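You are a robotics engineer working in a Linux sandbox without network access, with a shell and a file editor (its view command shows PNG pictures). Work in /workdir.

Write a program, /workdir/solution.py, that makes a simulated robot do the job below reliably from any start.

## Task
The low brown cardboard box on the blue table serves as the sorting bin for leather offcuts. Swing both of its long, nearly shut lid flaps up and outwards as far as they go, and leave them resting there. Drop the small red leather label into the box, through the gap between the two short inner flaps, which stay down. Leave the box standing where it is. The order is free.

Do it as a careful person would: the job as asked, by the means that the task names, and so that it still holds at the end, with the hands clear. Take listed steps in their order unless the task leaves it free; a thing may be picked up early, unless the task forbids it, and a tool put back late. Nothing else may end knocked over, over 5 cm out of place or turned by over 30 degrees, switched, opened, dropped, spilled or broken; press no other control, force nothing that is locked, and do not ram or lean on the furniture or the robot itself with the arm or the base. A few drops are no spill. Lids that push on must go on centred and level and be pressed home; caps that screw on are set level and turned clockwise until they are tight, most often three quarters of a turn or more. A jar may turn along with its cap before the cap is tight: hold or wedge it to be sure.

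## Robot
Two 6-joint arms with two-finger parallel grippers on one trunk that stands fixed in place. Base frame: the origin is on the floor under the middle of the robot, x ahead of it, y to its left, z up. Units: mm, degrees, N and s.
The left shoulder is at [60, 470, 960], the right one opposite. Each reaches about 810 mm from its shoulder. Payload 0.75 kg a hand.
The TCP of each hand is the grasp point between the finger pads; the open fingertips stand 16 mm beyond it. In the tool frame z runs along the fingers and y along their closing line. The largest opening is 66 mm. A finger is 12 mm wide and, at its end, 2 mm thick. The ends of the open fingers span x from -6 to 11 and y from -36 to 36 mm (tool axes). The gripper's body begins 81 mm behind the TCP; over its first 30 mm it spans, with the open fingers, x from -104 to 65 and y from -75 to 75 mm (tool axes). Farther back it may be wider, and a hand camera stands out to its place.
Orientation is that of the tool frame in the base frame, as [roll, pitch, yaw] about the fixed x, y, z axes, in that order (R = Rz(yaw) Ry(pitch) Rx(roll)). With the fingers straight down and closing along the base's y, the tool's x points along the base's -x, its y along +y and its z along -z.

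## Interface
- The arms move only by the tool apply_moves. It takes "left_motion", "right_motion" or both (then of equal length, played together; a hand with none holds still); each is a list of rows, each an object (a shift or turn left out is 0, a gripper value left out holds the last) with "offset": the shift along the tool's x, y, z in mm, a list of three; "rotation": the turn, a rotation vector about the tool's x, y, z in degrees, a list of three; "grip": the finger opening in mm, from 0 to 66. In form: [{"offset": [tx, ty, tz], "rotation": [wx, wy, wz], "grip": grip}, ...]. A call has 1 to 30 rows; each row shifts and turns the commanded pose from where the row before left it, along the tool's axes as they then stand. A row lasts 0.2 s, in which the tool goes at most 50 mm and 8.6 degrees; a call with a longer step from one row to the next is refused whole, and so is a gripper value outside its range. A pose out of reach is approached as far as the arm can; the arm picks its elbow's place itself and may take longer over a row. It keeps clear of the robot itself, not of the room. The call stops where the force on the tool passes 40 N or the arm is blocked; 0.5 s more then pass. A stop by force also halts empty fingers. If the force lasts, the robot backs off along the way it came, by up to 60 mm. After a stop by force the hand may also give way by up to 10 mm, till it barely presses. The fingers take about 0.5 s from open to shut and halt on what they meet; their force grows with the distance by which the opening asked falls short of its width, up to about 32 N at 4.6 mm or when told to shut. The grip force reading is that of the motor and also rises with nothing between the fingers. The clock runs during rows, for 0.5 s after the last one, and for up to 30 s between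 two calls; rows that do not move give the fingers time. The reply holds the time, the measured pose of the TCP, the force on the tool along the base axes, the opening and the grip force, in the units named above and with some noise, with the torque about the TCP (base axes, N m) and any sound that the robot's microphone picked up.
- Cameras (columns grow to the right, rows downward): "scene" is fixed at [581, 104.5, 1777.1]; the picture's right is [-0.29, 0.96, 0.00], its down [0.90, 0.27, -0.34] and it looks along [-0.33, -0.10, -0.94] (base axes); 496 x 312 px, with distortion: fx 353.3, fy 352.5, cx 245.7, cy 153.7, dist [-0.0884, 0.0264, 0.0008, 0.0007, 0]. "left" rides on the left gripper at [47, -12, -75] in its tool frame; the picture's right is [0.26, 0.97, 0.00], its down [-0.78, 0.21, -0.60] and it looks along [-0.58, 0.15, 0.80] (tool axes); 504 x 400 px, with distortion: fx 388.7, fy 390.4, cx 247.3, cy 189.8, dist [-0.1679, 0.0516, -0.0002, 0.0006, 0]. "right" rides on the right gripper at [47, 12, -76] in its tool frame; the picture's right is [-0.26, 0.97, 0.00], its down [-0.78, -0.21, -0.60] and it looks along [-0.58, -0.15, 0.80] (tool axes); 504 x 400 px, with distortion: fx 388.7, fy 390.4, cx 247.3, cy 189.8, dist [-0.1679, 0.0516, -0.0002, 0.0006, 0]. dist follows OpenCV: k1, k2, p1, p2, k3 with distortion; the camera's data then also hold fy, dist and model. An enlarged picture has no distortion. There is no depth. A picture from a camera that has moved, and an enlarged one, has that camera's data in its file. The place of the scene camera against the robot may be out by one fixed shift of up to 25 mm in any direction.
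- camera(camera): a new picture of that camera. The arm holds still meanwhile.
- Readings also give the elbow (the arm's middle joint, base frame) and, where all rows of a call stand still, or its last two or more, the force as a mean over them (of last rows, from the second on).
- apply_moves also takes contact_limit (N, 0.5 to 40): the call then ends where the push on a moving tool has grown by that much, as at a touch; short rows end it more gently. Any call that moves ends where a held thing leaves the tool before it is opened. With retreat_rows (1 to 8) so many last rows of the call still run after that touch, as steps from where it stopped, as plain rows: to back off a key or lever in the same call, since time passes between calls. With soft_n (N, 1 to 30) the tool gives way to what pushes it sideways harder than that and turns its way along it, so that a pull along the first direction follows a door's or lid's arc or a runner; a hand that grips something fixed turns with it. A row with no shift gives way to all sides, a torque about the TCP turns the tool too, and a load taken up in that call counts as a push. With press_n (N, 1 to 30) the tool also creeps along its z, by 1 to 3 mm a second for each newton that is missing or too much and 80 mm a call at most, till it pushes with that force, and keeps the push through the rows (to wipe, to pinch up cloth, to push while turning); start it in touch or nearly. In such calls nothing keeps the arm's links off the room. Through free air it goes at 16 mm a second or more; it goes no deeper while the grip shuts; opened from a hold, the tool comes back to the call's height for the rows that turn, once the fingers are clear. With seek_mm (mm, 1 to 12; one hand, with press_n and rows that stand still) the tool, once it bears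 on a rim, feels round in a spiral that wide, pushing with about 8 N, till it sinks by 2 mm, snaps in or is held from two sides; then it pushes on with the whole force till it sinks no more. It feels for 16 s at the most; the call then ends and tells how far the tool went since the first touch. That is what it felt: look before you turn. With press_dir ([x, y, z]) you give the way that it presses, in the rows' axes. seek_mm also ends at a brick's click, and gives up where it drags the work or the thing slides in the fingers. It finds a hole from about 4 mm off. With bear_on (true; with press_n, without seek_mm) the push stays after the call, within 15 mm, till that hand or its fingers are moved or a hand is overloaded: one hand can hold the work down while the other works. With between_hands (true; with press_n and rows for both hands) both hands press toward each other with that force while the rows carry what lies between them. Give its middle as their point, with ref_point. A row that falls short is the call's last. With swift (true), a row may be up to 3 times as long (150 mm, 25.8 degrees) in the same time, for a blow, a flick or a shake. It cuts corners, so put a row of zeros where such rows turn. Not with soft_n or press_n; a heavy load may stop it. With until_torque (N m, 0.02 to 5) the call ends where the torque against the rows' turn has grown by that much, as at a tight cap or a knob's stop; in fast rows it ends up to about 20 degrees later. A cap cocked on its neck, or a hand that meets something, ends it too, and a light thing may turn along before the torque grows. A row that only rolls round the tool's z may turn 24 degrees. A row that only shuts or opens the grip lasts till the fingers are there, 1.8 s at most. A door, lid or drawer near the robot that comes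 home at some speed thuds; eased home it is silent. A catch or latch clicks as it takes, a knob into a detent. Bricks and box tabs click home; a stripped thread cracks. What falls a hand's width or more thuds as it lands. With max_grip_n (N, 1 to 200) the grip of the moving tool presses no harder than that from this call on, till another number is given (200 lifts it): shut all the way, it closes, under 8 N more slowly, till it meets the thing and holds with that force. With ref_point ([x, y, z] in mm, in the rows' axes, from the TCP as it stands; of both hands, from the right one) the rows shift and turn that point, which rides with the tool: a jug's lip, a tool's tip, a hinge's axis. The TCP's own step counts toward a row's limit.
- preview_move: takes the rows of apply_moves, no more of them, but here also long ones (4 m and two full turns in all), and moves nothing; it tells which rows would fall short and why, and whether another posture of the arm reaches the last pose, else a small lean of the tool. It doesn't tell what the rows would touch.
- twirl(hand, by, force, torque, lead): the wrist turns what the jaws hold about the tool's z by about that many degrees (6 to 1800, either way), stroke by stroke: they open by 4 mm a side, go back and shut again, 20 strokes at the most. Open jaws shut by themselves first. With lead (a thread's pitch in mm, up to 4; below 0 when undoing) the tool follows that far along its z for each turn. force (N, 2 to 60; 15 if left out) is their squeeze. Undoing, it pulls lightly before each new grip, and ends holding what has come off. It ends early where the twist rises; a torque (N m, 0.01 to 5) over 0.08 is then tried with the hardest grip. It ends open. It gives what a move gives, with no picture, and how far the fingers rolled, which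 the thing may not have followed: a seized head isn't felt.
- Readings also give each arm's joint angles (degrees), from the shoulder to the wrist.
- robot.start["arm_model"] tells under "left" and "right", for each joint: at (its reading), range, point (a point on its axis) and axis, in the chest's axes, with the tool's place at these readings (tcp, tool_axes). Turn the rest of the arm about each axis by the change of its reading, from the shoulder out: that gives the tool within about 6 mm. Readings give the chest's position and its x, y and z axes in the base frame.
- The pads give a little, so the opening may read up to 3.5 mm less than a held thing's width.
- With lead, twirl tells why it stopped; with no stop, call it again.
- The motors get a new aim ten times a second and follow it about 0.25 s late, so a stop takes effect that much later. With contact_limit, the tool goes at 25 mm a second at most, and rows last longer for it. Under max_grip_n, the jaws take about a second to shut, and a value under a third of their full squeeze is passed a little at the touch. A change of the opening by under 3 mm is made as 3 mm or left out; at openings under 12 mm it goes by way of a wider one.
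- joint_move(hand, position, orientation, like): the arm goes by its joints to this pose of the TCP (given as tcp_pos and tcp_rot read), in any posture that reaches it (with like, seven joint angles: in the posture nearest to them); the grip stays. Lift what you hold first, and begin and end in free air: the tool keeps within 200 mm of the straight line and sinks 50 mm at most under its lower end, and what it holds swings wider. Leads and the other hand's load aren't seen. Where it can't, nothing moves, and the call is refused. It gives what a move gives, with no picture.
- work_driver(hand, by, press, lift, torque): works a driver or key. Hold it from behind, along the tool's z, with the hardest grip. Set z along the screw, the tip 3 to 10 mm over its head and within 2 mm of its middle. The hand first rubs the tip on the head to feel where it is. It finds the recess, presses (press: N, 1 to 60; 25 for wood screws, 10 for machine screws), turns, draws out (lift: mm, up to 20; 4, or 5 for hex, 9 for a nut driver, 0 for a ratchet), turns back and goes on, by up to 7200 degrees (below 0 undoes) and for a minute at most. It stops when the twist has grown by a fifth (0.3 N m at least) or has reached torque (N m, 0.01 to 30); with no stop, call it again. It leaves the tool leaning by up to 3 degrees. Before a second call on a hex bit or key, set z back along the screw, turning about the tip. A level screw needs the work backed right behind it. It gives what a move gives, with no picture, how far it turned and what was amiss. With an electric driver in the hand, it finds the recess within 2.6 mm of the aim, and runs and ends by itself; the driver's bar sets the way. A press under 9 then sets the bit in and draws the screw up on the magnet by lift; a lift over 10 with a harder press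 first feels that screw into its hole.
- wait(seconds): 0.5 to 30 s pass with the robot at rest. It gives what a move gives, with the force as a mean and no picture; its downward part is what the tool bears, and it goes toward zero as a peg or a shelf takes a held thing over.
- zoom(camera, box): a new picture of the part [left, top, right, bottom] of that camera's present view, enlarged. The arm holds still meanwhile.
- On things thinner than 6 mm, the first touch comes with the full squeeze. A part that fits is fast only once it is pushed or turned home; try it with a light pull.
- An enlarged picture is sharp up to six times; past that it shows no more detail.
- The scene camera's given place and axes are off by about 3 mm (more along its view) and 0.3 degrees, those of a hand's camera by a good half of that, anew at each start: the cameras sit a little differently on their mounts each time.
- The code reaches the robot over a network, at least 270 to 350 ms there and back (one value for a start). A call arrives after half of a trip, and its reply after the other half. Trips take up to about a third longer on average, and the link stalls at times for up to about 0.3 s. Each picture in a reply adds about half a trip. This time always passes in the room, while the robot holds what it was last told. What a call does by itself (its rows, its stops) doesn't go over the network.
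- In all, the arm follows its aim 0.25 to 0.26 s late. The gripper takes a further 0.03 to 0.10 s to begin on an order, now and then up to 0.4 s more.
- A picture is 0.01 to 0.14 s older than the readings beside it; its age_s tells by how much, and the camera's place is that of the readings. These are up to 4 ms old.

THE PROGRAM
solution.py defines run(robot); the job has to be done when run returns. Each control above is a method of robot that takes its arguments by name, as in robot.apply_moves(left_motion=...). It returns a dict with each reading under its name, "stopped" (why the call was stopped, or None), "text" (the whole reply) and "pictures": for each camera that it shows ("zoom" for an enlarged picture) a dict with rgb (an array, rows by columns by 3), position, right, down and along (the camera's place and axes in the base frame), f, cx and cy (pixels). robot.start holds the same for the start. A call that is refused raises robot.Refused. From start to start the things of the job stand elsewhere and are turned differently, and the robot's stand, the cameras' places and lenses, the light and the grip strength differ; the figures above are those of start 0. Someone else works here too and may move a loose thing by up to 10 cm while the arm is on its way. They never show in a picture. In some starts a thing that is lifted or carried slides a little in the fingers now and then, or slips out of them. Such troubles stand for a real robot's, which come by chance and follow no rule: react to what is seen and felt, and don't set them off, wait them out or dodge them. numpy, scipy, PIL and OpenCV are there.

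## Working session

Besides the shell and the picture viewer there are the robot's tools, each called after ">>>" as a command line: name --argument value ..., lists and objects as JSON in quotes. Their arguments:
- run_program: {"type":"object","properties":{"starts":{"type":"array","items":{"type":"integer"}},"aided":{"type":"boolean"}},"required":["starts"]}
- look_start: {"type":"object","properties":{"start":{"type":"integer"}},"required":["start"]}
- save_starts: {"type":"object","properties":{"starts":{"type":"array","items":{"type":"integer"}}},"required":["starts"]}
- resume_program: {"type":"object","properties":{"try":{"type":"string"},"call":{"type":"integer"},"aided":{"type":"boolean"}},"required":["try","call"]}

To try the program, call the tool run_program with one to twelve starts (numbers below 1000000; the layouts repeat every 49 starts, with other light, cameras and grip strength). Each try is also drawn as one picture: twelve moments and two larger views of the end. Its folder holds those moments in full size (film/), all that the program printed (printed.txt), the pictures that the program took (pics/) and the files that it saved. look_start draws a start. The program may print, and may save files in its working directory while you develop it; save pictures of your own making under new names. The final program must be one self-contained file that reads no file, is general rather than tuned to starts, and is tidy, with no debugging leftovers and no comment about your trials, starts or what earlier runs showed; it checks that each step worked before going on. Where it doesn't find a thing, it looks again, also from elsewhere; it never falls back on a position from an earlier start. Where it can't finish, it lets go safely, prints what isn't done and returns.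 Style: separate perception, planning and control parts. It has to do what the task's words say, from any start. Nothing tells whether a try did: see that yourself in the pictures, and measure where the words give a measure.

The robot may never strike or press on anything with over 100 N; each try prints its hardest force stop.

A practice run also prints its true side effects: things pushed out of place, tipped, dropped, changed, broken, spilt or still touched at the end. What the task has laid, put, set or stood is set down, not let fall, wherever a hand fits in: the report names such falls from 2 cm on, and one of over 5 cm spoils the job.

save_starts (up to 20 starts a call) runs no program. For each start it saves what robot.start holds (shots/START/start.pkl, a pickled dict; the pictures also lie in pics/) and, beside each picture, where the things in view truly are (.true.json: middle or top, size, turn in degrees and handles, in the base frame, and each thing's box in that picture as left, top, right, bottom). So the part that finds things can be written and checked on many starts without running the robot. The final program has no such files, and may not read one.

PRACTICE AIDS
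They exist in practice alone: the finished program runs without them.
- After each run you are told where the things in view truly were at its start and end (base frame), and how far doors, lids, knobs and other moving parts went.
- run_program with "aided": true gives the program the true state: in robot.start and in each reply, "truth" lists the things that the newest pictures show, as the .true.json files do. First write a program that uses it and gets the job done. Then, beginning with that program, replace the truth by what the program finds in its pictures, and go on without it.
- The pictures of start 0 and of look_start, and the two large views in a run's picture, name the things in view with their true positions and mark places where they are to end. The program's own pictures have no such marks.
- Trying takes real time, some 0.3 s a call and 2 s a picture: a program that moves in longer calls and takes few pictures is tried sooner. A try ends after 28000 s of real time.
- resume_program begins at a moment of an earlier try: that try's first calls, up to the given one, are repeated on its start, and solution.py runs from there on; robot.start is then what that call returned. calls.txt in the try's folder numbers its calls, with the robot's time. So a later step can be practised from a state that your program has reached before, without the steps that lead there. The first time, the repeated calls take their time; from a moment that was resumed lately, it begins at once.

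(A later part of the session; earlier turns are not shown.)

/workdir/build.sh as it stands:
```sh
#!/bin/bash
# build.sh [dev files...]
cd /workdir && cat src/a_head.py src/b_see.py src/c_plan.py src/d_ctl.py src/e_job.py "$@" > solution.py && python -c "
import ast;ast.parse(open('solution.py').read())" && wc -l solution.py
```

```bash
cd /workdir && cat src/e_job.py
```

```text
# ============================================================================
# The job
# ============================================================================

GRIP_FORCE = 10.0
MOST_STEPS = 30


class Job:
    """Looks, does the step that is due, parks the hand and looks again, till all is done."""

    def __init__(self, robot):
        self.robot, self.scene = robot, Camera(robot, "scene")
        self.arms = [Arm(robot, side) for side in (LEFT, RIGHT)]
        self.box = None
        self.pushed_home = set()            # flaps that have been pushed against their stops
        self.label = None                   # where it was last seen outside the box
        self.label_inside = False           # it has been seen lying in the box
        self.awkward_spot = None            # where the label could not be pinched
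        self.searched = False               # for the label, in vain, since anything last changed

    # ---- looking ----

    def search_box(self):
        """Find the box with the scene camera; failing that, let the hand cameras show it where to look."""
        self.box = discover_box(self.scene.picture(None))
        for y in (0, -150, 150):
            hint = self.scout(Box.supposed(WORK_X, y)) if self.box is None else None
            if hint is not None:
                self.box = discover_box(self.scene.picture(hint), [hint])
        if self.box is None:
            raise Setback("the box is not to be seen")
        for arm in self.arms:
            arm.camera.first_picture(self.box)

    def scout(self, supposed):
        """The box, if a hand camera sees it from high over its supposed place."""
        target = supposed.at([0, 0, DECK])
        arm, view = self.choose(lambda kin: plan_view(kin, supposed, target, 280, (0.4, 0, -1)), "look")
        with self.working(arm):
            arm.travel(view, supposed)
            return discover_box(arm.picture(None), askew=3)

    def survey(self):
        """With both hands parked, see how the box and its flaps stand and where the label is."""
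        for arm in self.arms:
            arm.park(self.box)
        if self.box is None:
            self.search_box()
        overview = self.scene.picture(self.box)
        box = follow_box(overview, self.box).thing
        fit = measure_flaps(self.scene.close_up(box), box)
        if not fit.holds(80):
            raise Setback("the box is not plain to see")
        self.box = fit.thing
        self.label = find_label(overview, NO_ERROR, self.box) or self.label
        self.label_inside &= self.label is None

    def confirm_box(self):
        """Before a hand goes near the box, make sure that it has not been moved."""
        fit = follow_box(self.scene.picture(self.box), self.box)
        if fit.holds(50) and np.linalg.norm(fit.thing.foot - self.box.foot) > 15:
            self.box = fit.thing
            raise Setback("the box has been moved")

    def sight_box(self, arm, picture, doubt):
        """Locate the box, known to within about doubt mm, in a picture of the hand camera."""
        sigma = [doubt] * 3 + [0.4, 1, 1] + [min(doubt / 4, 3)] * 3
        fit = OutlineFit(picture, self.box, arm.error, sigma).solve(4 * doubt)
        change = fit.thing.foot - self.box.foot
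        if not fit.holds(30) or np.linalg.norm(self.scene.shift + change) > 50:
            raise Setback("the hand camera does not find the box where it was")
        self.box, arm.error = fit.thing, fit.error
        self.scene.shift = self.scene.shift + change
        self.label = self.label and self.label.moved(change)

    def glance(self, arm, doubt):
        """A picture from a place that may show too little of the box to locate it better."""
        picture = arm.picture(self.box)
        with suppress(Setback):
            self.sight_box(arm, picture, doubt)
        return picture

    def sight_label(self, arm, doubt):
        """Whether the hand camera shows the label lying flat within about doubt mm of its place; locate it if so."""
        sigma = [doubt] * 3 + [doubt / 2] + [min(doubt / 3, 3)] * 3
        fit = OutlineFit(arm.picture(self.box), self.label, arm.error, sigma).solve(12)
        if fit.holds(45):
            self.label, arm.error = fit.thing, fit.error
        return fit.holds(45)

    def look_for_label(self, arm):
        """Whether the hand camera sees the label from where it is, in the box or outside."""
        picture = self.glance(arm, 10)
        self.label_inside = shows_label_inside(picture, arm.error, self.box)
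        self.label = None if self.label_inside else find_label(picture, arm.error, self.box)
        return self.label_inside or self.label is not None

    def search_label(self):
        """Look into the gap from several sides, and all round the box."""
        uncovered = 60 * sum(side for side in (LEFT, RIGHT) if self.box.flaps[side] > 0)
        inside = [([0, uncovered, DECK + 5], 120, (slope, 0, -1)) for slope in (0, 0.6, -0.6, 1.2, -1.2)]
        outside = [([x, y, 5], 260, (0, slope, -1)) for x, y, slope in (
            (0, -165, 0.8), (0, -280, 0), (-220, -150, 0), (220, -150, 0), (0, 200, -0.8),
            (-220, 100, 0), (220, 100, 0), (0, -420, 0))]
        self.searched = True
        for spot, distance, way in inside[:1] + outside[:1] + inside[1:] + outside[1:]:
            with suppress(Setback):
                arm, view = self.choose(lambda kin: plan_view(kin, self.box, self.box.at(spot), distance, way), "look")
                with self.working(arm):
                    arm.travel(view, self.box, grip=OPEN)
                    if self.look_for_label(arm):
                        return

    # ---- deciding ----

    def choose(self, planner, purpose, arms=None):
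        """The arm with the cheapest plan, and that plan. An arm that has had setbacks counts as dearer."""
        plans = [(*planner(arm.kin), arm) for arm in arms or self.arms]
        cost, plan, arm = cheapest((cost + 6 * arm.setbacks, plan, arm) for cost, plan, arm in plans)
        if not np.isfinite(cost):
            raise Setback(f"there is no safe way to {purpose}")
        return arm, plan

    def shut_flaps(self):
        return [side for side in (LEFT, RIGHT) if side not in self.pushed_home or self.box.flaps[side] < FLAP_STOP - 10]

    def next_step(self):
        """The step that is due, if any. The flap on the far side from the label comes first."""
        sides = self.shut_flaps()
        if self.label is not None:
            sides.sort(key=lambda side: side * self.box.local(self.label.foot)[1])
            if len(sides) < 2:
                cost, step = cheapest(self.label_steps(self.label, sides) + [self.drag_step(sides)])
                if np.isfinite(cost):
                    return step
        elif not self.label_inside and not self.searched:
            return self.search_label
        return partial(self.open_flap, sides[0]) if sides else None

    def label_steps(self, label, sides):
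        """Costs of delivering the label at once, or after opening one of these flaps, with the
        step that comes first. An open flap overhangs the table, which counts against the latter."""
        def cost(box):
            return min(plan_delivery(arm.kin, box, label)[0] for arm in self.arms) + 200 * awkward

        awkward = self.awkward_spot is not None and np.linalg.norm(label.foot - self.awkward_spot) < 25
        return [(cost(self.box), self.deliver_label)] + [
            (cost(self.box.with_flap(side, FLAP_STOP)) + 35, partial(self.open_flap, side)) for side in sides]

    def drag_step(self, sides):
        """The cost of dragging the label to a better place and delivering it from there, with that step."""
        cost, drag = cheapest(plan_drag(arm.kin, self.box, self.label) for arm in self.arms)
        label = self.label.moved(drag.shift)
        rest = 30 if self.box.in_gap(label.foot) else cheapest(self.label_steps(label, sides))[0]
        return cost + 25 + min(rest, 100), self.drag_label

    # ---- the flaps ----

    def open_flap(self, side):
        purpose = f"swing the {NAME[side]} flap"
        arm, swing = self.choose(lambda kin: plan_swing(kin, self.box, side), purpose)
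        near = arm.kin.inverse(swing.approaching(self.box, 45))
        target = self.box.at([swing.place / 2, 0, DECK + 70])
        distance = (170, 230, 120)[arm.setbacks % 3]
        _, view = self.choose(lambda kin: plan_view(kin, self.box, target, distance, near=near), "see the box", [arm])
        with self.working(arm):
            arm.travel(view, self.box, grip=OPEN)
            self.confirm_box()
            self.sight_box(arm, arm.picture(self.box), 15)
            _, swing = self.choose(lambda kin: plan_swing(kin, self.box, side), purpose, [arm])
            arm.travel(swing.approaching(self.box, 45), self.box)
            self.sight_box(arm, arm.picture(self.box), 6)
            arm.move(swing.approaching(self.box, 15), within=3)
            self.sight_box(arm, arm.picture(self.box), 4)
            arm.move(swing.approaching(self.box, 10), *swing.entering(self.box), pace=12)
            if self.label is not None and self.box.flap_block(side).distance(self.label.foot) < 6:
                self.tip_label_off(arm, swing)
            else:
                self.push_home(arm, swing)

    def tip_label_off(self, arm, swing):
        """Raise the flap only till the label on it slides off; opened fully, the flap would overhang the label."""
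        start, steep = self.box.flaps[swing.side], FLAP_AJAR + 20
        self.box, self.label, self.searched = self.box.with_flap(swing.side, max(start, steep)), None, False
        arm.move(*[swing.pushing(self.box, angle) for angle in np.r_[start:steep:8, steep]], pace=15, free=False)
        arm.move(*swing.entering(self.box)[::-1], swing.approaching(self.box, 45), pace=12)

    def push_home(self, arm, swing):
        """Swing the flap nearly open, then on in small steps till the box itself begins to give."""
        box, side, nearly = self.box, swing.side, FLAP_STOP - 16
        angles = np.r_[box.flaps[side]:nearly:8, max(nearly, box.flaps[side] - 6)]
        self.box, self.searched = box.with_flap(side, FLAP_STOP), False
        arm.move(*[swing.pushing(box, angle) for angle in angles], pace=15, free=False)
        seen = box.with_flap(side, angles[-1])
        before = edge_offsets(self.scene.close_up(box), seen, side)
        for angle in np.arange(angles[-1] + 4, FLAP_STOP + 13, 2):
            arm.move(swing.pushing(box, angle), pace=10, free=False)
            moved = drift(before, edge_offsets(self.scene.close_up(box), seen, side))
            if moved > (0.9 if angle > FLAP_STOP - 8 else 2.5):
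                break
        self.pushed_home.add(side)
        arm.move(swing.leaving(self.box), pace=15)

    # ---- the label ----

    def drag_label(self):
        arm, _ = self.choose(lambda kin: plan_drag(kin, self.box, self.label), "drag the label")
        self.searched = False
        with self.working(arm):
            drag = self.approach_label(arm, plan_drag)
            self.touch_label(arm, drag)
            self.awkward_spot = None
            pressed, self.label = arm.pose.moved([0, 0, -5]), self.label.moved(drag.shift)
            arm.move(pressed, pressed.moved(drag.shift), pace=8, free=False)
            arm.move(*[drag.hovering(self.label, arm.kin, height) for height in (12, 120)], pace=15)
            arm.grip(OPEN)
            self.look_for_label(arm)

    def deliver_label(self):
        arm, _ = self.choose(lambda kin: plan_delivery(kin, self.box, self.label), "carry the label to the gap")
        self.searched = False
        with self.working(arm):
            self.awkward_spot = self.label.foot
            grasp = self.approach_label(arm, plan_delivery)
            self.awkward_spot = self.label.foot
            self.touch_label(arm, grasp)
            self.pinch_label(arm, grasp)
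            origin, self.label, self.awkward_spot = self.label, None, None
            try:
                self.drop_label(arm, grasp, origin)
            except Setback:
                self.put_label_back(arm, grasp, origin)
                raise
            self.look_for_label(arm)

    def approach_label(self, arm, planner):
        """Bring the hand over the label, following it if it has been moved, and return the planned touch."""
        for _ in range(4):
            _, touch = self.choose(lambda kin: planner(kin, self.box, self.label), "get at the label", [arm])
            arm.travel(touch.hovering(self.label, arm.kin, 120), self.box, grip=OPEN)
            self.confirm_box()
            expected = self.label
            self.label = find_label(arm.picture(self.box), arm.error, self.box, expected.foot[2])
            if self.label is None:
                raise Setback("the label is not where it was")
            self.label.yaw = expected.yaw + (self.label.yaw - expected.yaw + 90) % 180 - 90
            shift = np.linalg.norm(self.label.foot - expected.foot)
            spin = np.linalg.norm(rotvec(touch.pose(self.label).axes @ touch.pose(expected).axes.T))
            if shift < 25 and spin < 12:
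                return touch
        raise Setback("the label does not stay in one place")

    def touch_label(self, arm, touch):
        """Go down to the label, locating it anew at each stop. Only a grasp depends on that."""
        for doubt, height, pace in ((15, 45, 30), (6, 16, 15), (4, 12, 10)):
            if not self.sight_label(arm, doubt) and isinstance(touch, Grasp):
                raise Setback("the label does not lie flat and in plain view")
            arm.move(touch.hovering(self.label, arm.kin, height), pace=pace, grip=touch.opening,
                     within=2.5 if height == 12 else np.inf)
        arm.touch_down(arm.pose.position[2] - touch.pose(self.label).position[2])

    @staticmethod
    def pinch_label(arm, grasp):
        arm.grip(0, max_grip_n=GRIP_FORCE)
        if abs(arm.gap - grasp.width) > 6:
            arm.grip(grasp.opening)
            raise Setback("the fingers did not close on the label's edges")

    def drop_label(self, arm, grasp, origin):
        held = grasp.held(origin)
        _, release = self.choose(lambda kin: plan_release(kin, self.box, held, grasp.width), "reach the gap", [arm])
        arm.move(*[grasp.hovering(origin, arm.kin, height) for height in (12, 120)], pace=18)
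        self.check_hold(arm, arm.picture(self.box), held)
        arm.travel(release.hovering(self.box, 70), self.box, pace=22)
        self.confirm_box()
        self.glance(arm, 8)
        arm.move(release.pose(self.box), within=5, pace=15)
        self.check_hold(arm, self.glance(arm, 4), held)
        if arm.miss(release.pose(self.box)) > 6:
            arm.move(release.pose(self.box), within=5, pace=10)
        arm.grip(min(grasp.width + 12, OPEN))
        arm.move(release.hovering(self.box, 70), pace=20)

    @staticmethod
    def check_hold(arm, picture, held):
        if arm.gap < 25 or not shows_red(picture, arm.error, arm.pose.at(held.centre)):
            raise Setback("the label has slipped from the fingers")

    def put_label_back(self, arm, grasp, origin):
        """Set the label down where it was taken up, if the fingers still hold it."""
        for _ in range(3):
            if abs(arm.gap - grasp.width) > 6:
                return
            with suppress(Setback):
                arm.back_off()
                arm.travel(grasp.hovering(origin, arm.kin, 60), self.box, pace=22)
                arm.move(*[grasp.hovering(origin, arm.kin, height) for height in (16, 12)], pace=12)
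                arm.touch_down(12)
                arm.grip(grasp.opening)
                self.label = origin

    # ---- the whole ----

    @contextmanager
    def working(self, arm):
        """However a step ends, its hand is drawn clear and parked."""
        try:
            yield
        except Setback:
            arm.setbacks += 1
            arm.back_off()
            raise
        finally:
            arm.park(self.box)

    def run(self):
        for remaining in range(MOST_STEPS, -1, -1):
            try:
                self.survey()
                step = self.next_step()
                if step is None or not remaining:
                    break
                step()
            except Setback as setback:
                print(f"Setback: {setback}.")

    def undone(self):
        sides = (LEFT, RIGHT) if self.box is None else self.shut_flaps()
        return ([f"the {NAME[side]} flap is not fully open" for side in sides]
                + ["the label has not been seen in the box"] * (not self.label_inside))


def run(robot):
    job = Job(robot)
    job.run()
    undone = job.undone()
    print("Not done: " + "; ".join(undone) + "." if undone else "Both flaps are open and the label is in the box.")
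```

```bash
cd /workdir && ./build.sh && grep -n -B3 "^# ====" solution.py | grep -v "^--" | head -60; python -m pyflakes solution.py 2>&1 | head; python -m pycodestyle --max-line-length=120 solution.py 2>&1 | head; cat rep.py
```

```text
1462 solution.py
13-from numpy.lib.stride_tricks import sliding_window_view
14-from scipy.spatial.transform import Rotation
15-
16:# ============================================================================
17-# Geometry
18:# ============================================================================
197-                               for middle, half, out in lines], axis=1)
198-
199-
200:# ============================================================================
201-# Perception
202:# ============================================================================
607-        return self.develop(self.robot.zoom(camera=self.name, box=frame)["pictures"]["zoom"], box)
608-
609-
610:# ============================================================================
611-# Planning
612:# ============================================================================
945-            best = cheapest([best, (costs.min() + plan_release(kin, box, grasp.held(label), grasp.width)[0], grasp)])
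946-    return best
947-
948:# ============================================================================
949-# Control
950:# ============================================================================
1122-                return
1123-
1124-
1125:# ============================================================================
1126-# The job
1127:# ============================================================================
python3.13: No module named pyflakes
python3.13: No module named pycodestyle
# short report from the traces of a run prefix
import sys,glob,re
for d in sorted(sum([glob.glob('runs/%s*'%a) for a in sys.argv[1:]],[])):
    try: T=open(d+'/trace.txt').read().split('\n')
    except Exception: continue
    out=[]; last=''; state=''
    for i,l in enumerate(T):
        l=re.sub(r' +',' ',l).replace('[ ','[').replace('. ',' ').replace('.]',']').replace(' ]',']'); n=l.split(' ')[0]
        if '||' in l: state=l.split('||')[1]
        if 'plan get at' in l:
            k=re.search(r'(right|left) (\w+)\[(\S+) (\S+)',l); k=(k[1][0] if k[1]=='left' else '')+k[2][0]+k[3]+'/'+k[4].strip(']')
            if k!=last: out.append(k)
            last=k
        elif 'done open_flap' in l: out.append('flap')
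        elif '!!' in l and '!!' not in T[i-1] and 'sight_box' not in l:
            m=l.split('||')[0].split(' ',3)[3]; last=''
            if 'left the tool' in m or 'injected' in m:
                if not out[-1].startswith(('slip','inj')): out.append('slip' if 'left' in m else 'inj')
            elif not out or m[:40] not in out[-1]: out.append('!'+n+m[:60])
        elif 'done look_for' in l: out.append('?'+l.split(' ')[3][0])
        elif 'TRUE moved' in l: out.append('\n   '+n+l.split('moved')[1].replace('yaw ','').replace('.0','').replace(' tilt ',' t').replace(' seen ',' s'))
    print('==',d[5:],' '.join(out),'\n   end:',state)
```

```bash
cd /workdir && tail -c 50 src/c_plan.py | od -c | tail -3; echo "" >> src/c_plan.py && ./build.sh && sed -n 944,952p solution.py && grep -n "spy\|inject\|INJECT\|truth" solution.py; cp solution.py old/solution_028.py
```

```text
0000040  \n                   r   e   t   u   r   n       b   e   s   t
0000060  \n  \n
0000062
1463 solution.py
            grasp = Grasp(heading, leans[np.argmin(costs)])
            best = cheapest([best, (costs.min() + plan_release(kin, box, grasp.held(label), grasp.width)[0], grasp)])
    return best


# ============================================================================
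# Control
# ============================================================================
```

>>> run_program --starts '[2010,2015,2019,2022,2024,2029,2037,2042,2049,2050,2051,2052]'

```text
start 2010: the program ran to its end; ended at 187 s after 106 calls; force stops 0; side effects: none; picture: runs/028_start2010/film.png
truly, at the start (base frame, mm): cardboard box front flap middle [470.0, -52.0, 947.0], turned to -60.3 degrees (shut -90.0, open 60.0); cardboard box back flap middle [470.0, 86.0, 947.0], turned to -60.3 degrees (shut -90.0, open 60.0); red leather label middle [458.0, -293.0, 821.0], turned 8.0 degrees; cardboard box middle [470.0, 17.0, 866.0], turned 0.0 degrees; cardboard box left flap middle [379.0, 17.0, 912.0], turned to -90.0 degrees (shut -90.0, open 60.0); cardboard box right flap middle [561.0, 17.0, 912.0], turned to -90.0 degrees (shut -90.0, open 60.0)
truly, at the end (base frame, mm): cardboard box front flap middle [468.0, -157.0, 947.0], turned to 60.0 degrees (shut -90.0, open 60.0); cardboard box back flap middle [471.0, 192.0, 947.0], turned to 60.0 degrees (shut -90.0, open 60.0); red leather label middle [475.0, 85.0, 827.0], turned -90.0 degrees; cardboard box middle [469.0, 17.0, 866.0], turned -1.0 degrees; eraser middle [640.0, 507.0, 826.0], turned -55.0 degrees
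truly, parts that move: cardboard box front flap turns from -90 (shut) to 60 (open) degrees: -60.3 at the start, -60.6 to 60 on the way, 60 at the end; cardboard box back flap turns from -90 (shut) to 60 (open) degrees: -60.3 at the start, -60.3 to 60 on the way, 60 at the end; cardboard box left flap turns from -90 (shut) to 60 (open) degrees: -90 at the start, -90 to -90 on the way, -90 at the end; cardboard box right flap turns from -90 (shut) to 60 (open) degrees: -90 at the start, -90 to -90 on the way, -90 at the end; shavings box slides from 0 (shut) to 40 (open) mm: 0 at the start, 0 to 0 on the way, 0 at the end; sharpener crank turns from 0 (shut) to 360 (open) degrees: 0 at the start, 0 to 0 on the way, 0 at the end; silver binder clip arm turns from 0 (shut) to 30 (open) degrees: -0 at the start, -0 to -0 on the way, -0 at the end; black binder clip arm turns from 0 (shut) to 30 (open) degrees: -0 at the start, -0 to -0 on the way, -0 at the end
Setback: the label does not lie flat and in plain view.
Both flaps are open and the label is in the box.

start 2015: the program ran to its end; ended at 179 s after 100 calls; force stops 0; side effects: none; picture: runs/028_start2015/film.png
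truly, at the start (base frame, mm): cardboard box front flap middle [499.0, -113.0, 947.0], turned to -60.3 degrees (shut -90.0, open 60.0); cardboard box back flap middle [525.0, 23.0, 947.0], turned to -60.3 degrees (shut -90.0, open 60.0); red leather label middle [500.0, -314.0, 821.0], turned -92.0 degrees; cardboard box middle [512.0, -45.0, 866.0], turned -11.0 degrees; cardboard box left flap middle [423.0, -28.0, 912.0], turned to -90.0 degrees (shut -90.0, open 60.0); cardboard box right flap middle [601.0, -62.0, 912.0], turned to -90.0 degrees (shut -90.0, open 60.0)
truly, at the end (base frame, mm): cardboard box front flap middle [474.0, -212.0, 947.0], turned to 60.0 degrees (shut -90.0, open 60.0); cardboard box back flap middle [545.0, 129.0, 947.0], turned to 60.0 degrees (shut -90.0, open 60.0); red leather label middle [523.0, 21.0, 827.0], turned 83.0 degrees; cardboard box middle [510.0, -41.0, 866.0], turned -12.0 degrees
truly, parts that move: cardboard box front flap turns from -90 (shut) to 60 (open) degrees: -60.3 at the start, -60.8 to 60 on the way, 60 at the end; cardboard box back flap turns from -90 (shut) to 60 (open) degrees: -60.3 at the start, -60.3 to 60 on the way, 60 at the end; cardboard box left flap turns from -90 (shut) to 60 (open) degrees: -90 at the start, -90 to -90 on the way, -90 at the end; cardboard box right flap turns from -90 (shut) to 60 (open) degrees: -90 at the start, -90 to -90 on the way, -90 at the end; shavings box slides from 0 (shut) to 40 (open) mm: 0 at the start, 0 to 0 on the way, 0 at the end; silver binder clip arm turns from 0 (shut) to 30 (open) degrees: -0 at the start, -0 to -0 on the way, -0 at the end; black binder clip arm turns from 0 (shut) to 30 (open) degrees: -0 at the start, -0 to -0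 on the way, -0 at the end
Both flaps are open and the label is in the box.

start 2019: the program ran to its end; ended at 210 s after 111 calls; force stops 0; side effects: none; picture: runs/028_start2019/film.png
truly, at the start (base frame, mm): cardboard box front flap middle [468.0, -69.0, 947.0], turned to -60.3 degrees (shut -90.0, open 60.0); cardboard box back flap middle [468.0, 70.0, 947.0], turned to -60.3 degrees (shut -90.0, open 60.0); red leather label middle [453.0, -285.0, 821.0], turned 72.0 degrees; cardboard box middle [468.0, 1.0, 866.0], turned 0.0 degrees; cardboard box left flap middle [377.0, 1.0, 912.0], turned to -90.0 degrees (shut -90.0, open 60.0); cardboard box right flap middle [559.0, 1.0, 912.0], turned to -90.0 degrees (shut -90.0, open 60.0)
truly, at the end (base frame, mm): cardboard box front flap middle [466.0, -173.0, 947.0], turned to 60.0 degrees (shut -90.0, open 60.0); cardboard box back flap middle [466.0, 176.0, 947.0], turned to 60.0 degrees (shut -90.0, open 60.0); red leather label middle [468.0, 60.0, 827.0], turned -91.0 degrees; cardboard box middle [466.0, 1.0, 866.0], turned 0.0 degrees; eraser middle [640.0, 476.0, 826.0], turned -55.0 degrees
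truly, parts that move: cardboard box front flap turns from -90 (shut) to 60 (open) degrees: -60.3 at the start, -60.6 to 60 on the way, 60 at the end; cardboard box back flap turns from -90 (shut) to 60 (open) degrees: -60.3 at the start, -60.3 to 60 on the way, 60 at the end; cardboard box left flap turns from -90 (shut) to 60 (open) degrees: -90 at the start, -90 to -90 on the way, -90 at the end; cardboard box right flap turns from -90 (shut) to 60 (open) degrees: -90 at the start, -90 to -90 on the way, -90 at the end; shavings box slides from 0 (shut) to 40 (open) mm: 0 at the start, 0 to 0 on the way, 0 at the end; silver binder clip arm turns from 0 (shut) to 30 (open) degrees: -0 at the start, -0 to -0 on the way, -0 at the end
Setback: the label does not lie flat and in plain view.
Both flaps are open and the label is in the box.

start 2022: the program ran to its end; ended at 144 s after 87 calls; force stops 0; side effects: none; picture: runs/028_start2022/film.png
truly, at the start (base frame, mm): cardboard box front flap middle [470.0, -164.0, 947.0], turned to -60.3 degrees (shut -90.0, open 60.0); cardboard box back flap middle [470.0, -26.0, 947.0], turned to -60.3 degrees (shut -90.0, open 60.0); red leather label middle [460.0, -352.0, 821.0], turned 59.0 degrees; cardboard box middle [470.0, -95.0, 866.0], turned 0.0 degrees; cardboard box left flap middle [379.0, -95.0, 912.0], turned to -90.0 degrees (shut -90.0, open 60.0); cardboard box right flap middle [561.0, -95.0, 912.0], turned to -90.0 degrees (shut -90.0, open 60.0); eraser middle [640.0, 395.0, 826.0], turned -55.0 degrees; red pattern weight middle [626.0, 696.0, 847.0], turned -90.0 degrees
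truly, at the end (base frame, mm): cardboard box front flap middle [466.0, -268.0, 947.0], turned to 60.0 degrees (shut -90.0, open 60.0); cardboard box back flap middle [470.0, 80.0, 947.0], turned to 60.0 degrees (shut -90.0, open 60.0); red leather label middle [468.0, -28.0, 827.0], turned -89.0 degrees; cardboard box middle [468.0, -94.0, 866.0], turned -1.0 degrees
truly, parts that move: cardboard box front flap turns from -90 (shut) to 60 (open) degrees: -60.3 at the start, -60.7 to 60 on the way, 60 at the end; cardboard box back flap turns from -90 (shut) to 60 (open) degrees: -60.3 at the start, -60.3 to 60 on the way, 60 at the end; cardboard box left flap turns from -90 (shut) to 60 (open) degrees: -90 at the start, -90 to -90 on the way, -90 at the end; cardboard box right flap turns from -90 (shut) to 60 (open) degrees: -90 at the start, -90 to -90 on the way, -90 at the end; shavings box slides from 0 (shut) to 40 (open) mm: 0 at the start, 0 to 0 on the way, 0 at the end; sharpener crank turns from 0 (shut) to 360 (open) degrees: 0 at the start, 0 to 0 on the way, 0 at the end
Both flaps are open and the label is in the box.

start 2024: the program ran to its end; ended at 132 s after 87 calls; force stops 0; side effects: none; picture: runs/028_start2024/film.png
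truly, at the start (base frame, mm): cardboard box front flap middle [470.0, -213.0, 947.0], turned to -60.3 degrees (shut -90.0, open 60.0); cardboard box back flap middle [470.0, -74.0, 947.0], turned to -60.3 degrees (shut -90.0, open 60.0); red leather label middle [455.0, -424.0, 821.0], turned 108.0 degrees; cardboard box middle [470.0, -143.0, 866.0], turned 0.0 degrees; cardboard box left flap middle [379.0, -143.0, 912.0], turned to -90.0 degrees (shut -90.0, open 60.0); cardboard box right flap middle [561.0, -143.0, 912.0], turned to -90.0 degrees (shut -90.0, open 60.0)
truly, at the end (base frame, mm): cardboard box front flap middle [470.0, -318.0, 947.0], turned to 60.0 degrees (shut -90.0, open 60.0); cardboard box back flap middle [470.0, 30.0, 947.0], turned to 60.0 degrees (shut -90.0, open 60.0); red leather label middle [470.0, -79.0, 827.0], turned 90.0 degrees; cardboard box middle [470.0, -144.0, 866.0], turned 0.0 degrees; red pattern weight middle [627.0, 645.0, 847.0], turned -90.0 degrees; pattern sheet middle [366.0, 814.0, 820.0], its own corners [[343.0, 1043.0, 820.0], [216.0, 642.0, 816.0], [382.0, 588.0, 820.0], [523.0, 984.0, 820.0]], 100% lying open; cardboard box left flap middle [379.0, -144.0, 913.0], turned to -90.0 degrees (shut -90.0, open 60.0)
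truly, parts that move: cardboard box front flap turns from -90 (shut) to 60 (open) degrees: -60.3 at the start, -60.5 to 60 on the way, 60 at the end; cardboard box back flap turns from -90 (shut) to 60 (open) degrees: -60.3 at the start, -60.3 to 60 on the way, 60 at the end; cardboard box left flap turns from -90 (shut) to 60 (open) degrees: -90 at the start, -90 to -90 on the way, -90 at the end; cardboard box right flap turns from -90 (shut) to 60 (open) degrees: -90 at the start, -90 to -90 on the way, -90 at the end; shavings box slides from 0 (shut) to 40 (open) mm: 0 at the start, 0 to 0 on the way, 0 at the end
Both flaps are open and the label is in the box.

start 2029: the program ran to its end; ended at 142 s after 96 calls; force stops 0; side effects: none; picture: runs/028_start2029/film.png
truly, at the start (base frame, mm): cardboard box front flap middle [520.0, -237.0, 947.0], turned to -60.3 degrees (shut -90.0, open 60.0); cardboard box back flap middle [520.0, -99.0, 947.0], turned to -60.3 degrees (shut -90.0, open 60.0); red leather label middle [485.0, -384.0, 821.0], turned -85.0 degrees; cardboard box middle [520.0, -168.0, 866.0], turned 0.0 degrees; cardboard box left flap middle [429.0, -168.0, 912.0], turned to -90.0 degrees (shut -90.0, open 60.0)
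truly, at the end (base frame, mm): cardboard box front flap middle [519.0, -343.0, 947.0], turned to 60.0 degrees (shut -90.0, open 60.0); cardboard box back flap middle [521.0, 6.0, 947.0], turned to 60.0 degrees (shut -90.0, open 60.0); red leather label middle [520.0, -105.0, 827.0], turned -92.0 degrees; cardboard box middle [520.0, -168.0, 866.0], turned 0.0 degrees; cardboard box left flap middle [429.0, -168.0, 912.0], turned to -90.0 degrees (shut -90.0, open 60.0); pattern sheet middle [416.0, 814.0, 820.0], its own corners [[393.0, 1043.0, 820.0], [266.0, 642.0, 816.0], [432.0, 588.0, 820.0], [573.0, 984.0, 820.0]], 100% lying open
truly, parts that move: cardboard box front flap turns from -90 (shut) to 60 (open) degrees: -60.3 at the start, -60.6 to 60 on the way, 60 at the end; cardboard box back flap turns from -90 (shut) to 60 (open) degrees: -60.3 at the start, -60.3 to 60 on the way, 60 at the end; cardboard box left flap turns from -90 (shut) to 60 (open) degrees: -90 at the start, -90 to -90 on the way, -90 at the end; cardboard box right flap turns from -90 (shut) to 60 (open) degrees: -90 at the start, -90 to -90 on the way, -90 at the end; shavings box slides from 0 (shut) to 40 (open) mm: 0 at the start, 0 to 0 on the way, 0 at the end; black binder clip arm turns from 0 (shut) to 30 (open) degrees: -0 at the start, -0 to -0 on the way, -0 at the end; sharpener crank turns from 0 (shut) to 360 (open) degrees: 0 at the start, 0 to 0 on the way, 0 at the end
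Both flaps are open and the label is in the box.

start 2037: the program ran to its end; ended at 143 s after 89 calls; force stops 0; side effects: none; picture: runs/028_start2037/film.png
truly, at the start (base frame, mm): cardboard box front flap middle [470.0, -121.0, 947.0], turned to -60.3 degrees (shut -90.0, open 60.0); cardboard box back flap middle [470.0, 18.0, 947.0], turned to -60.3 degrees (shut -90.0, open 60.0); red leather label middle [463.0, -357.0, 821.0], turned -69.0 degrees; cardboard box middle [470.0, -51.0, 866.0], turned 0.0 degrees; cardboard box left flap middle [379.0, -51.0, 912.0], turned to -90.0 degrees (shut -90.0, open 60.0); cardboard box right flap middle [561.0, -51.0, 912.0], turned to -90.0 degrees (shut -90.0, open 60.0)
truly, at the end (base frame, mm): cardboard box front flap middle [469.0, -227.0, 947.0], turned to 60.0 degrees (shut -90.0, open 60.0); cardboard box back flap middle [468.0, 122.0, 947.0], turned to 60.0 degrees (shut -90.0, open 60.0); red leather label middle [464.0, 12.0, 827.0], turned -89.0 degrees; cardboard box middle [469.0, -52.0, 866.0], turned 0.0 degrees; eraser middle [640.0, 439.0, 826.0], turned -55.0 degrees; red pattern weight middle [627.0, 695.0, 847.0], turned -90.0 degrees
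truly, parts that move: cardboard box front flap turns from -90 (shut) to 60 (open) degrees: -60.3 at the start, -60.6 to 60 on the way, 60 at the end; cardboard box back flap turns from -90 (shut) to 60 (open) degrees: -60.3 at the start, -60.3 to 60 on the way, 60 at the end; cardboard box left flap turns from -90 (shut) to 60 (open) degrees: -90 at the start, -90 to -90 on the way, -90 at the end; cardboard box right flap turns from -90 (shut) to 60 (open) degrees: -90 at the start, -90 to -90 on the way, -90 at the end; silver binder clip arm turns from 0 (shut) to 30 (open) degrees: -0 at the start, -0 to -0 on the way, -0 at the end; black binder clip arm turns from 0 (shut) to 30 (open) degrees: -0 at the start, -0 to -0 on the way, -0 at the end
Both flaps are open and the label is in the box.

start 2042: the program ran to its end; ended at 153 s after 96 calls; force stops 0; side effects: none; picture: runs/028_start2042/film.png
truly, at the start (base frame, mm): cardboard box front flap middle [470.0, -139.0, 947.0], turned to -60.3 degrees (shut -90.0, open 60.0); cardboard box back flap middle [470.0, -1.0, 947.0], turned to -60.3 degrees (shut -90.0, open 60.0); red leather label middle [447.0, -415.0, 821.0], turned 168.0 degrees; cardboard box middle [470.0, -70.0, 866.0], turned 0.0 degrees; cardboard box left flap middle [379.0, -70.0, 912.0], turned to -90.0 degrees (shut -90.0, open 60.0); cardboard box right flap middle [561.0, -70.0, 912.0], turned to -90.0 degrees (shut -90.0, open 60.0); eraser middle [640.0, 420.0, 826.0], turned -55.0 degrees; red pattern weight middle [626.0, 646.0, 847.0], turned -90.0 degrees
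truly, at the end (base frame, mm): cardboard box front flap middle [469.0, -248.0, 947.0], turned to 60.0 degrees (shut -90.0, open 60.0); cardboard box back flap middle [467.0, 101.0, 947.0], turned to 60.0 degrees (shut -90.0, open 60.0); red leather label middle [467.0, -11.0, 827.0], turned 91.0 degrees; cardboard box middle [468.0, -74.0, 866.0], turned 0.0 degrees; red pattern weight middle [626.0, 646.0, 847.0], turned -90.0 degrees; pattern sheet middle [366.0, 814.0, 820.0], its own corners [[343.0, 1043.0, 820.0], [216.0, 642.0, 816.0], [382.0, 588.0, 820.0], [523.0, 984.0, 820.0]], 100% lying open; eraser middle [640.0, 420.0, 826.0], turned -55.0 degrees
truly, parts that move: cardboard box front flap turns from -90 (shut) to 60 (open) degrees: -60.3 at the start, -60.6 to 60 on the way, 60 at the end; cardboard box back flap turns from -90 (shut) to 60 (open) degrees: -60.3 at the start, -60.3 to 60 on the way, 60 at the end; cardboard box left flap turns from -90 (shut) to 60 (open) degrees: -90 at the start, -90 to -90 on the way, -90 at the end; cardboard box right flap turns from -90 (shut) to 60 (open) degrees: -90 at the start, -90 to -90 on the way, -90 at the end; shavings box slides from 0 (shut) to 40 (open) mm: 0 at the start, 0 to 0 on the way, 0 at the end; sharpener crank turns from 0 (shut) to 360 (open) degrees: 0 at the start, 0 to 0 on the way, 0 at the end; silver binder clip arm turns from 0 (shut) to 30 (open) degrees: -0 at the start, -0 to -0 on the way, -0 at the end; black binder clip arm turns from 0 (shut) to 30 (open) degrees: -0 at the start, -0 to -0 on the way, -0 at the end
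Both flaps are open and the label is in the box.

start 2049: the program ran to its end; ended at 198 s after 108 calls; force stops 0; side effects: none; picture: runs/028_start2049/film.png
truly, at the start (base frame, mm): cardboard box front flap middle [470.0, -202.0, 947.0], turned to -60.3 degrees (shut -90.0, open 60.0); cardboard box back flap middle [470.0, -64.0, 947.0], turned to -60.3 degrees (shut -90.0, open 60.0); red leather label middle [460.0, -388.0, 821.0], turned 163.0 degrees; cardboard box middle [470.0, -133.0, 866.0], turned 0.0 degrees; cardboard box left flap middle [379.0, -133.0, 912.0], turned to -90.0 degrees (shut -90.0, open 60.0); cardboard box right flap middle [561.0, -133.0, 912.0], turned to -90.0 degrees (shut -90.0, open 60.0); eraser middle [640.0, 357.0, 826.0], turned -55.0 degrees; red pattern weight middle [626.0, 696.0, 847.0], turned -90.0 degrees
truly, at the end (base frame, mm): cardboard box front flap middle [469.0, -309.0, 947.0], turned to 60.0 degrees (shut -90.0, open 60.0); cardboard box back flap middle [471.0, 40.0, 947.0], turned to 60.0 degrees (shut -90.0, open 60.0); red leather label middle [469.0, -71.0, 827.0], turned 92.0 degrees; cardboard box middle [470.0, -135.0, 866.0], turned 0.0 degrees
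truly, parts that move: cardboard box front flap turns from -90 (shut) to 60 (open) degrees: -60.3 at the start, -60.6 to 60 on the way, 60 at the end; cardboard box back flap turns from -90 (shut) to 60 (open) degrees: -60.3 at the start, -60.3 to 60 on the way, 60 at the end; cardboard box left flap turns from -90 (shut) to 60 (open) degrees: -90 at the start, -90 to -90 on the way, -90 at the end; cardboard box right flap turns from -90 (shut) to 60 (open) degrees: -90 at the start, -90 to -90 on the way, -90 at the end; shavings box slides from 0 (shut) to 40 (open) mm: 0 at the start, 0 to 0 on the way, 0 at the end; sharpener crank turns from 0 (shut) to 360 (open) degrees: 0 at the start, 0 to 0 on the way, 0 at the end; silver binder clip arm turns from 0 (shut) to 30 (open) degrees: -0 at the start, -0 to -0 on the way, -0 at the end
Setback: the label does not lie flat and in plain view.
Both flaps are open and the label is in the box.

start 2050: the program ran to its end; ended at 304 s after 142 calls; force stops 0; side effects: none; picture: runs/028_start2050/film.png
truly, at the start (base frame, mm): cardboard box front flap middle [470.0, -58.0, 947.0], turned to -60.3 degrees (shut -90.0, open 60.0); cardboard box back flap middle [470.0, 80.0, 947.0], turned to -60.3 degrees (shut -90.0, open 60.0); red leather label middle [450.0, -221.0, 821.0], turned -163.0 degrees; cardboard box middle [470.0, 11.0, 866.0], turned 0.0 degrees; cardboard box left flap middle [379.0, 11.0, 912.0], turned to -90.0 degrees (shut -90.0, open 60.0); cardboard box right flap middle [561.0, 11.0, 912.0], turned to -90.0 degrees (shut -90.0, open 60.0)
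truly, at the end (base frame, mm): cardboard box front flap middle [468.0, -164.0, 947.0], turned to 60.0 degrees (shut -90.0, open 60.0); cardboard box back flap middle [468.0, 185.0, 947.0], turned to 60.0 degrees (shut -90.0, open 60.0); red leather label middle [464.0, 75.0, 827.0], turned -100.0 degrees; cardboard box middle [468.0, 11.0, 866.0], turned 0.0 degrees; eraser middle [640.0, 501.0, 826.0], turned -55.0 degrees
truly, parts that move: cardboard box front flap turns from -90 (shut) to 60 (open) degrees: -60.3 at the start, -61.5 to 60 on the way, 60 at the end; cardboard box back flap turns from -90 (shut) to 60 (open) degrees: -60.3 at the start, -60.3 to 60 on the way, 60 at the end; cardboard box left flap turns from -90 (shut) to 60 (open) degrees: -90 at the start, -90 to -90 on the way, -90 at the end; cardboard box right flap turns from -90 (shut) to 60 (open) degrees: -90 at the start, -90 to -90 on the way, -90 at the end; shavings box slides from 0 (shut) to 40 (open) mm: 0 at the start, 0 to 0 on the way, 0 at the end; sharpener crank turns from 0 (shut) to 360 (open) degrees: 0 at the start, 0 to 0 on the way, 0 at the end; silver binder clip arm turns from 0 (shut) to 30 (open) degrees: -0 at the start, -0 to -0 on the way, -0 at the end
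Setback: the label does not lie flat and in plain view.
Setback: the right arm stopped early: stopped in row 9 (right hand): the held thing left the tool; the commanded pose is now the measured one.
Setback: the right arm stopped early: stopped in row 25 (right hand): the held thing left the tool; the commanded pose is now the measured one.
Setback: the right arm stopped early: stopped in row 6 (right hand): the held thing left the tool; the commanded pose is now the measured one.
Both flaps are open and the label is in the box.

start 2051: the program ran to its end; ended at 197 s after 118 calls; force stops 0; side effects: none; picture: runs/028_start2051/film.png
truly, at the start (base frame, mm): cardboard box front flap middle [520.0, -136.0, 947.0], turned to -60.3 degrees (shut -90.0, open 60.0); cardboard box back flap middle [520.0, 2.0, 947.0], turned to -60.3 degrees (shut -90.0, open 60.0); red leather label middle [510.0, -414.0, 821.0], turned -82.0 degrees; cardboard box middle [520.0, -67.0, 866.0], turned 0.0 degrees; cardboard box left flap middle [429.0, -67.0, 912.0], turned to -90.0 degrees (shut -90.0, open 60.0); cardboard box right flap middle [611.0, -67.0, 912.0], turned to -90.0 degrees (shut -90.0, open 60.0); eraser middle [690.0, 423.0, 826.0], turned -55.0 degrees; red pattern weight middle [676.0, 646.0, 847.0], turned -90.0 degrees
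truly, at the end (base frame, mm): cardboard box front flap middle [518.0, -241.0, 947.0], turned to 60.0 degrees (shut -90.0, open 60.0); cardboard box back flap middle [518.0, 108.0, 947.0], turned to 60.0 degrees (shut -90.0, open 60.0); red leather label middle [519.0, -2.0, 827.0], turned -91.0 degrees; cardboard box middle [518.0, -67.0, 866.0], turned 0.0 degrees; pattern sheet middle [416.0, 814.0, 820.0], its own corners [[393.0, 1043.0, 820.0], [266.0, 642.0, 816.0], [432.0, 588.0, 820.0], [573.0, 984.0, 820.0]], 100% lying open
truly, parts that move: cardboard box front flap turns from -90 (shut) to 60 (open) degrees: -60.3 at the start, -60.6 to 60 on the way, 60 at the end; cardboard box back flap turns from -90 (shut) to 60 (open) degrees: -60.3 at the start, -60.3 to 60 on the way, 60 at the end; cardboard box left flap turns from -90 (shut) to 60 (open) degrees: -90 at the start, -90 to -90 on the way, -90 at the end; cardboard box right flap turns from -90 (shut) to 60 (open) degrees: -90 at the start, -90 to -90 on the way, -90 at the end
Setback: the right arm stopped early: stopped in row 8 (right hand): the held thing left the tool; the commanded pose is now the measured one.
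Both flaps are open and the label is in the box.

start 2052: the program ran to its end; ended at 161 s after 106 calls; force stops 0; side effects: none; picture: runs/028_start2052/film.png
truly, at the start (base frame, mm): cardboard box front flap middle [507.0, -5.0, 947.0], turned to -60.3 degrees (shut -90.0, open 60.0); cardboard box back flap middle [493.0, 133.0, 947.0], turned to -60.3 degrees (shut -90.0, open 60.0); red leather label middle [472.0, -189.0, 821.0], turned 172.0 degrees; cardboard box middle [500.0, 64.0, 866.0], turned 6.0 degrees; cardboard box left flap middle [409.0, 55.0, 912.0], turned to -90.0 degrees (shut -90.0, open 60.0); cardboard box right flap middle [591.0, 73.0, 912.0], turned to -90.0 degrees (shut -90.0, open 60.0)
truly, at the end (base frame, mm): cardboard box front flap middle [517.0, -112.0, 947.0], turned to 60.0 degrees (shut -90.0, open 60.0); cardboard box back flap middle [480.0, 235.0, 947.0], turned to 60.0 degrees (shut -90.0, open 60.0); red leather label middle [515.0, 122.0, 827.0], turned 79.0 degrees; cardboard box middle [499.0, 62.0, 866.0], turned 6.0 degrees
truly, parts that move: cardboard box front flap turns from -90 (shut) to 60 (open) degrees: -60.3 at the start, -60.7 to 60 on the way, 60 at the end; cardboard box back flap turns from -90 (shut) to 60 (open) degrees: -60.3 at the start, -60.3 to 60 on the way, 60 at the end; cardboard box left flap turns from -90 (shut) to 60 (open) degrees: -90 at the start, -90 to -90 on the way, -90 at the end; cardboard box right flap turns from -90 (shut) to 60 (open) degrees: -90 at the start, -90 to -90 on the way, -90 at the end; shavings box slides from 0 (shut) to 40 (open) mm: 0 at the start, 0 to 0 on the way, 0 at the end
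Both flaps are open and the label is in the box.
```

View /workdir/runs/028_start2050/film.png

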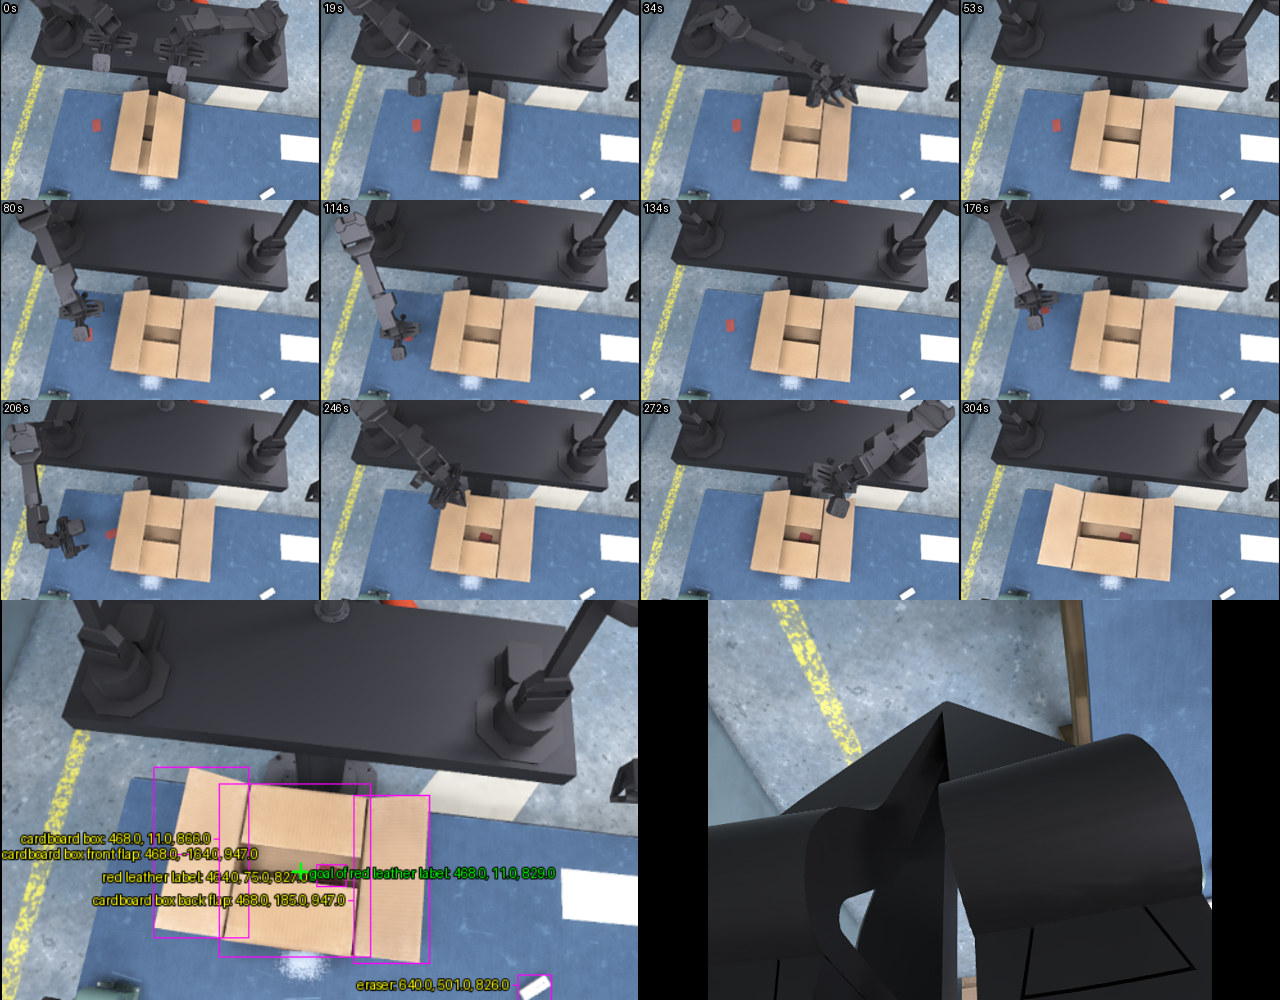

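```bash
cd /workdir && for s in 2010 2019 2049 2050; do echo == $s; ls runs/028_start$s/pics | grep png | tr '\n' ' '; echo; done; sed -n 1,200p runs/028_start2010/calls.txt | cut -c1-150 | sed -n 25,75p; cat mont.py
```

```text
== 2010
000_left.png 000_right.png 000_scene.png 006_scene.png 007_scene.png 008_zoom.png 011_scene.png 012_left.png 014_left.png 020_left.png 024_zoom.png 027_zoom.png 029_zoom.png 031_zoom.png 034_zoom.png 036_zoom.png 038_zoom.png 042_scene.png 043_zoom.png 046_scene.png 047_right.png 048_right.png 050_right.png 054_scene.png 055_zoom.png 058_scene.png 059_right.png 060_right.png 062_right.png 064_right.png 079_right.png 083_scene.png 084_right.png 086_right.png 090_right.png 093_scene.png 094_zoom.png 096_scene.png 097_left.png 099_left.png 103_left.png 107_zoom.png 109_zoom.png 112_zoom.png 114_zoom.png 116_zoom.png 118_zoom.png 120_zoom.png 124_scene.png 125_zoom.png 
== 2019
000_left.png 000_right.png 000_scene.png 006_scene.png 007_scene.png 008_zoom.png 011_scene.png 012_right.png 014_right.png 017_right.png 022_zoom.png 024_zoom.png 027_zoom.png 029_zoom.png 031_zoom.png 034_zoom.png 036_zoom.png 038_zoom.png 044_scene.png 045_zoom.png 048_scene.png 049_right.png 050_right.png 052_right.png 056_scene.png 057_zoom.png 060_scene.png 061_right.png 062_right.png 064_right.png 066_right.png 082_right.png 086_scene.png 087_right.png 090_right.png 094_right.png 096_scene.png 097_zoom.png 099_scene.png 100_left.png 102_left.png 104_left.png 108_zoom.png 110_zoom.png 112_zoom.png 114_zoom.png 116_zoom.png 118_zoom.png 121_zoom.png 123_zoom.png 125_zoom.png 129_scene.png 130_zoom.png 
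== 2049
000_left.png 000_right.png 000_scene.png 006_scene.png 007_scene.png 008_zoom.png 011_scene.png 012_right.png 014_right.png 017_right.png 021_zoom.png 023_zoom.png 025_zoom.png 028_zoom.png 030_zoom.png 032_zoom.png 035_zoom.png 039_scene.png 040_zoom.png 043_scene.png 044_right.png 045_right.png 047_right.png 051_scene.png 052_zoom.png 055_scene.png 056_right.png 057_right.png 059_right.png 061_right.png 076_right.png 082_scene.png 083_right.png 085_right.png 089_right.png 093_scene.png 094_zoom.png 096_scene.png 097_right.png 099_right.png 102_right.png 106_zoom.png 108_zoom.png 110_zoom.png 113_zoom.png 115_zoom.png 117_zoom.png 119_zoom.png 121_zoom.png 123_zoom.png 127_scene.png 128_zoom.png 
== 2050
000_left.png 000_right.png 000_scene.png 006_scene.png 007_scene.png 008_zoom.png 011_scene.png 012_right.png 014_right.png 017_right.png 021_zoom.png 023_zoom.png 025_zoom.png 028_zoom.png 030_zoom.png 032_zoom.png 037_scene.png 038_zoom.png 041_scene.png 042_right.png 043_right.png 045_right.png 049_scene.png 050_zoom.png 053_scene.png 054_right.png 055_right.png 057_right.png 059_right.png 075_scene.png 076_zoom.png 079_scene.png 080_right.png 081_right.png 083_right.png 085_right.png 097_right.png 103_scene.png 104_zoom.png 107_scene.png 108_right.png 109_right.png 111_right.png 113_right.png 124_right.png 133_scene.png 134_zoom.png 136_left.png 138_scene.png 139_zoom.png 141_scene.png 142_left.png 144_left.png 146_left.png 149_zoom.png 152_zoom.png 154_zoom.png 156_zoom.png 158_zoom.png 160_zoom.png 164_scene.png 165_zoom.png 
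25 39.2 s apply_moves
26 39.5 s zoom
27 40.8 s apply_moves
28 41.1 s zoom
29 42.3 s apply_moves
30 42.6 s zoom
31 43.8 s apply_moves
32 44.1 s zoom
33 46.0 s apply_moves
34 49.5 s apply_moves
35 49.8 s camera
36 50.4 s zoom
37 72.0 s apply_moves
38 72.4 s camera
39 72.9 s camera
40 73.4 s camera
41 75.0 s apply_moves
42 75.3 s camera
43 77.5 s apply_moves
44 80.8 s apply_moves
45 81.1 s camera
46 81.7 s zoom
47 99.5 s apply_moves
48 99.9 s camera
49 100.5 s camera
50 101.0 s camera
51 102.5 s apply_moves
52 102.9 s camera
53 104.4 s apply_moves
54 104.7 s camera
55 105.9 s apply_moves
56 106.9 s apply_moves
57 107.9 s apply_moves
58 109.0 s apply_moves
59 110.0 s apply_moves
60 111.0 s apply_moves
61 112.0 s apply_moves
62 113.0 s apply_moves
63 115.8 s apply_moves
64 117.2 s apply_moves
65 120.7 s apply_moves
66 121.0 s camera
67 128.1 s apply_moves
68 130.6 s apply_moves
69 130.8 s camera
70 131.4 s camera
71 133.7 s apply_moves
72 134.0 s camera
73 135.9 s apply_moves
74 137.9 s apply_moves
75 138.2 s camera
import pickle,sys,numpy as np,cv2
cam=sys.argv[1]; ss=[int(a) for a in sys.argv[3:]]
ims=[]
for s in ss:
    im=pickle.load(open(f'shots/{s}/start.pkl','rb'))['pictures'][cam]['rgb'][...,::-1].copy()
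    cv2.putText(im,str(s),(5,20),0,0.7,(0,255,255),2); ims.append(im)
n=4
while len(ims)%n: ims.append(ims[0]*0)
cv2.imwrite(sys.argv[2],np.vstack([np.hstack(ims[i:i+n]) for i in range(0,len(ims),n)]))
```

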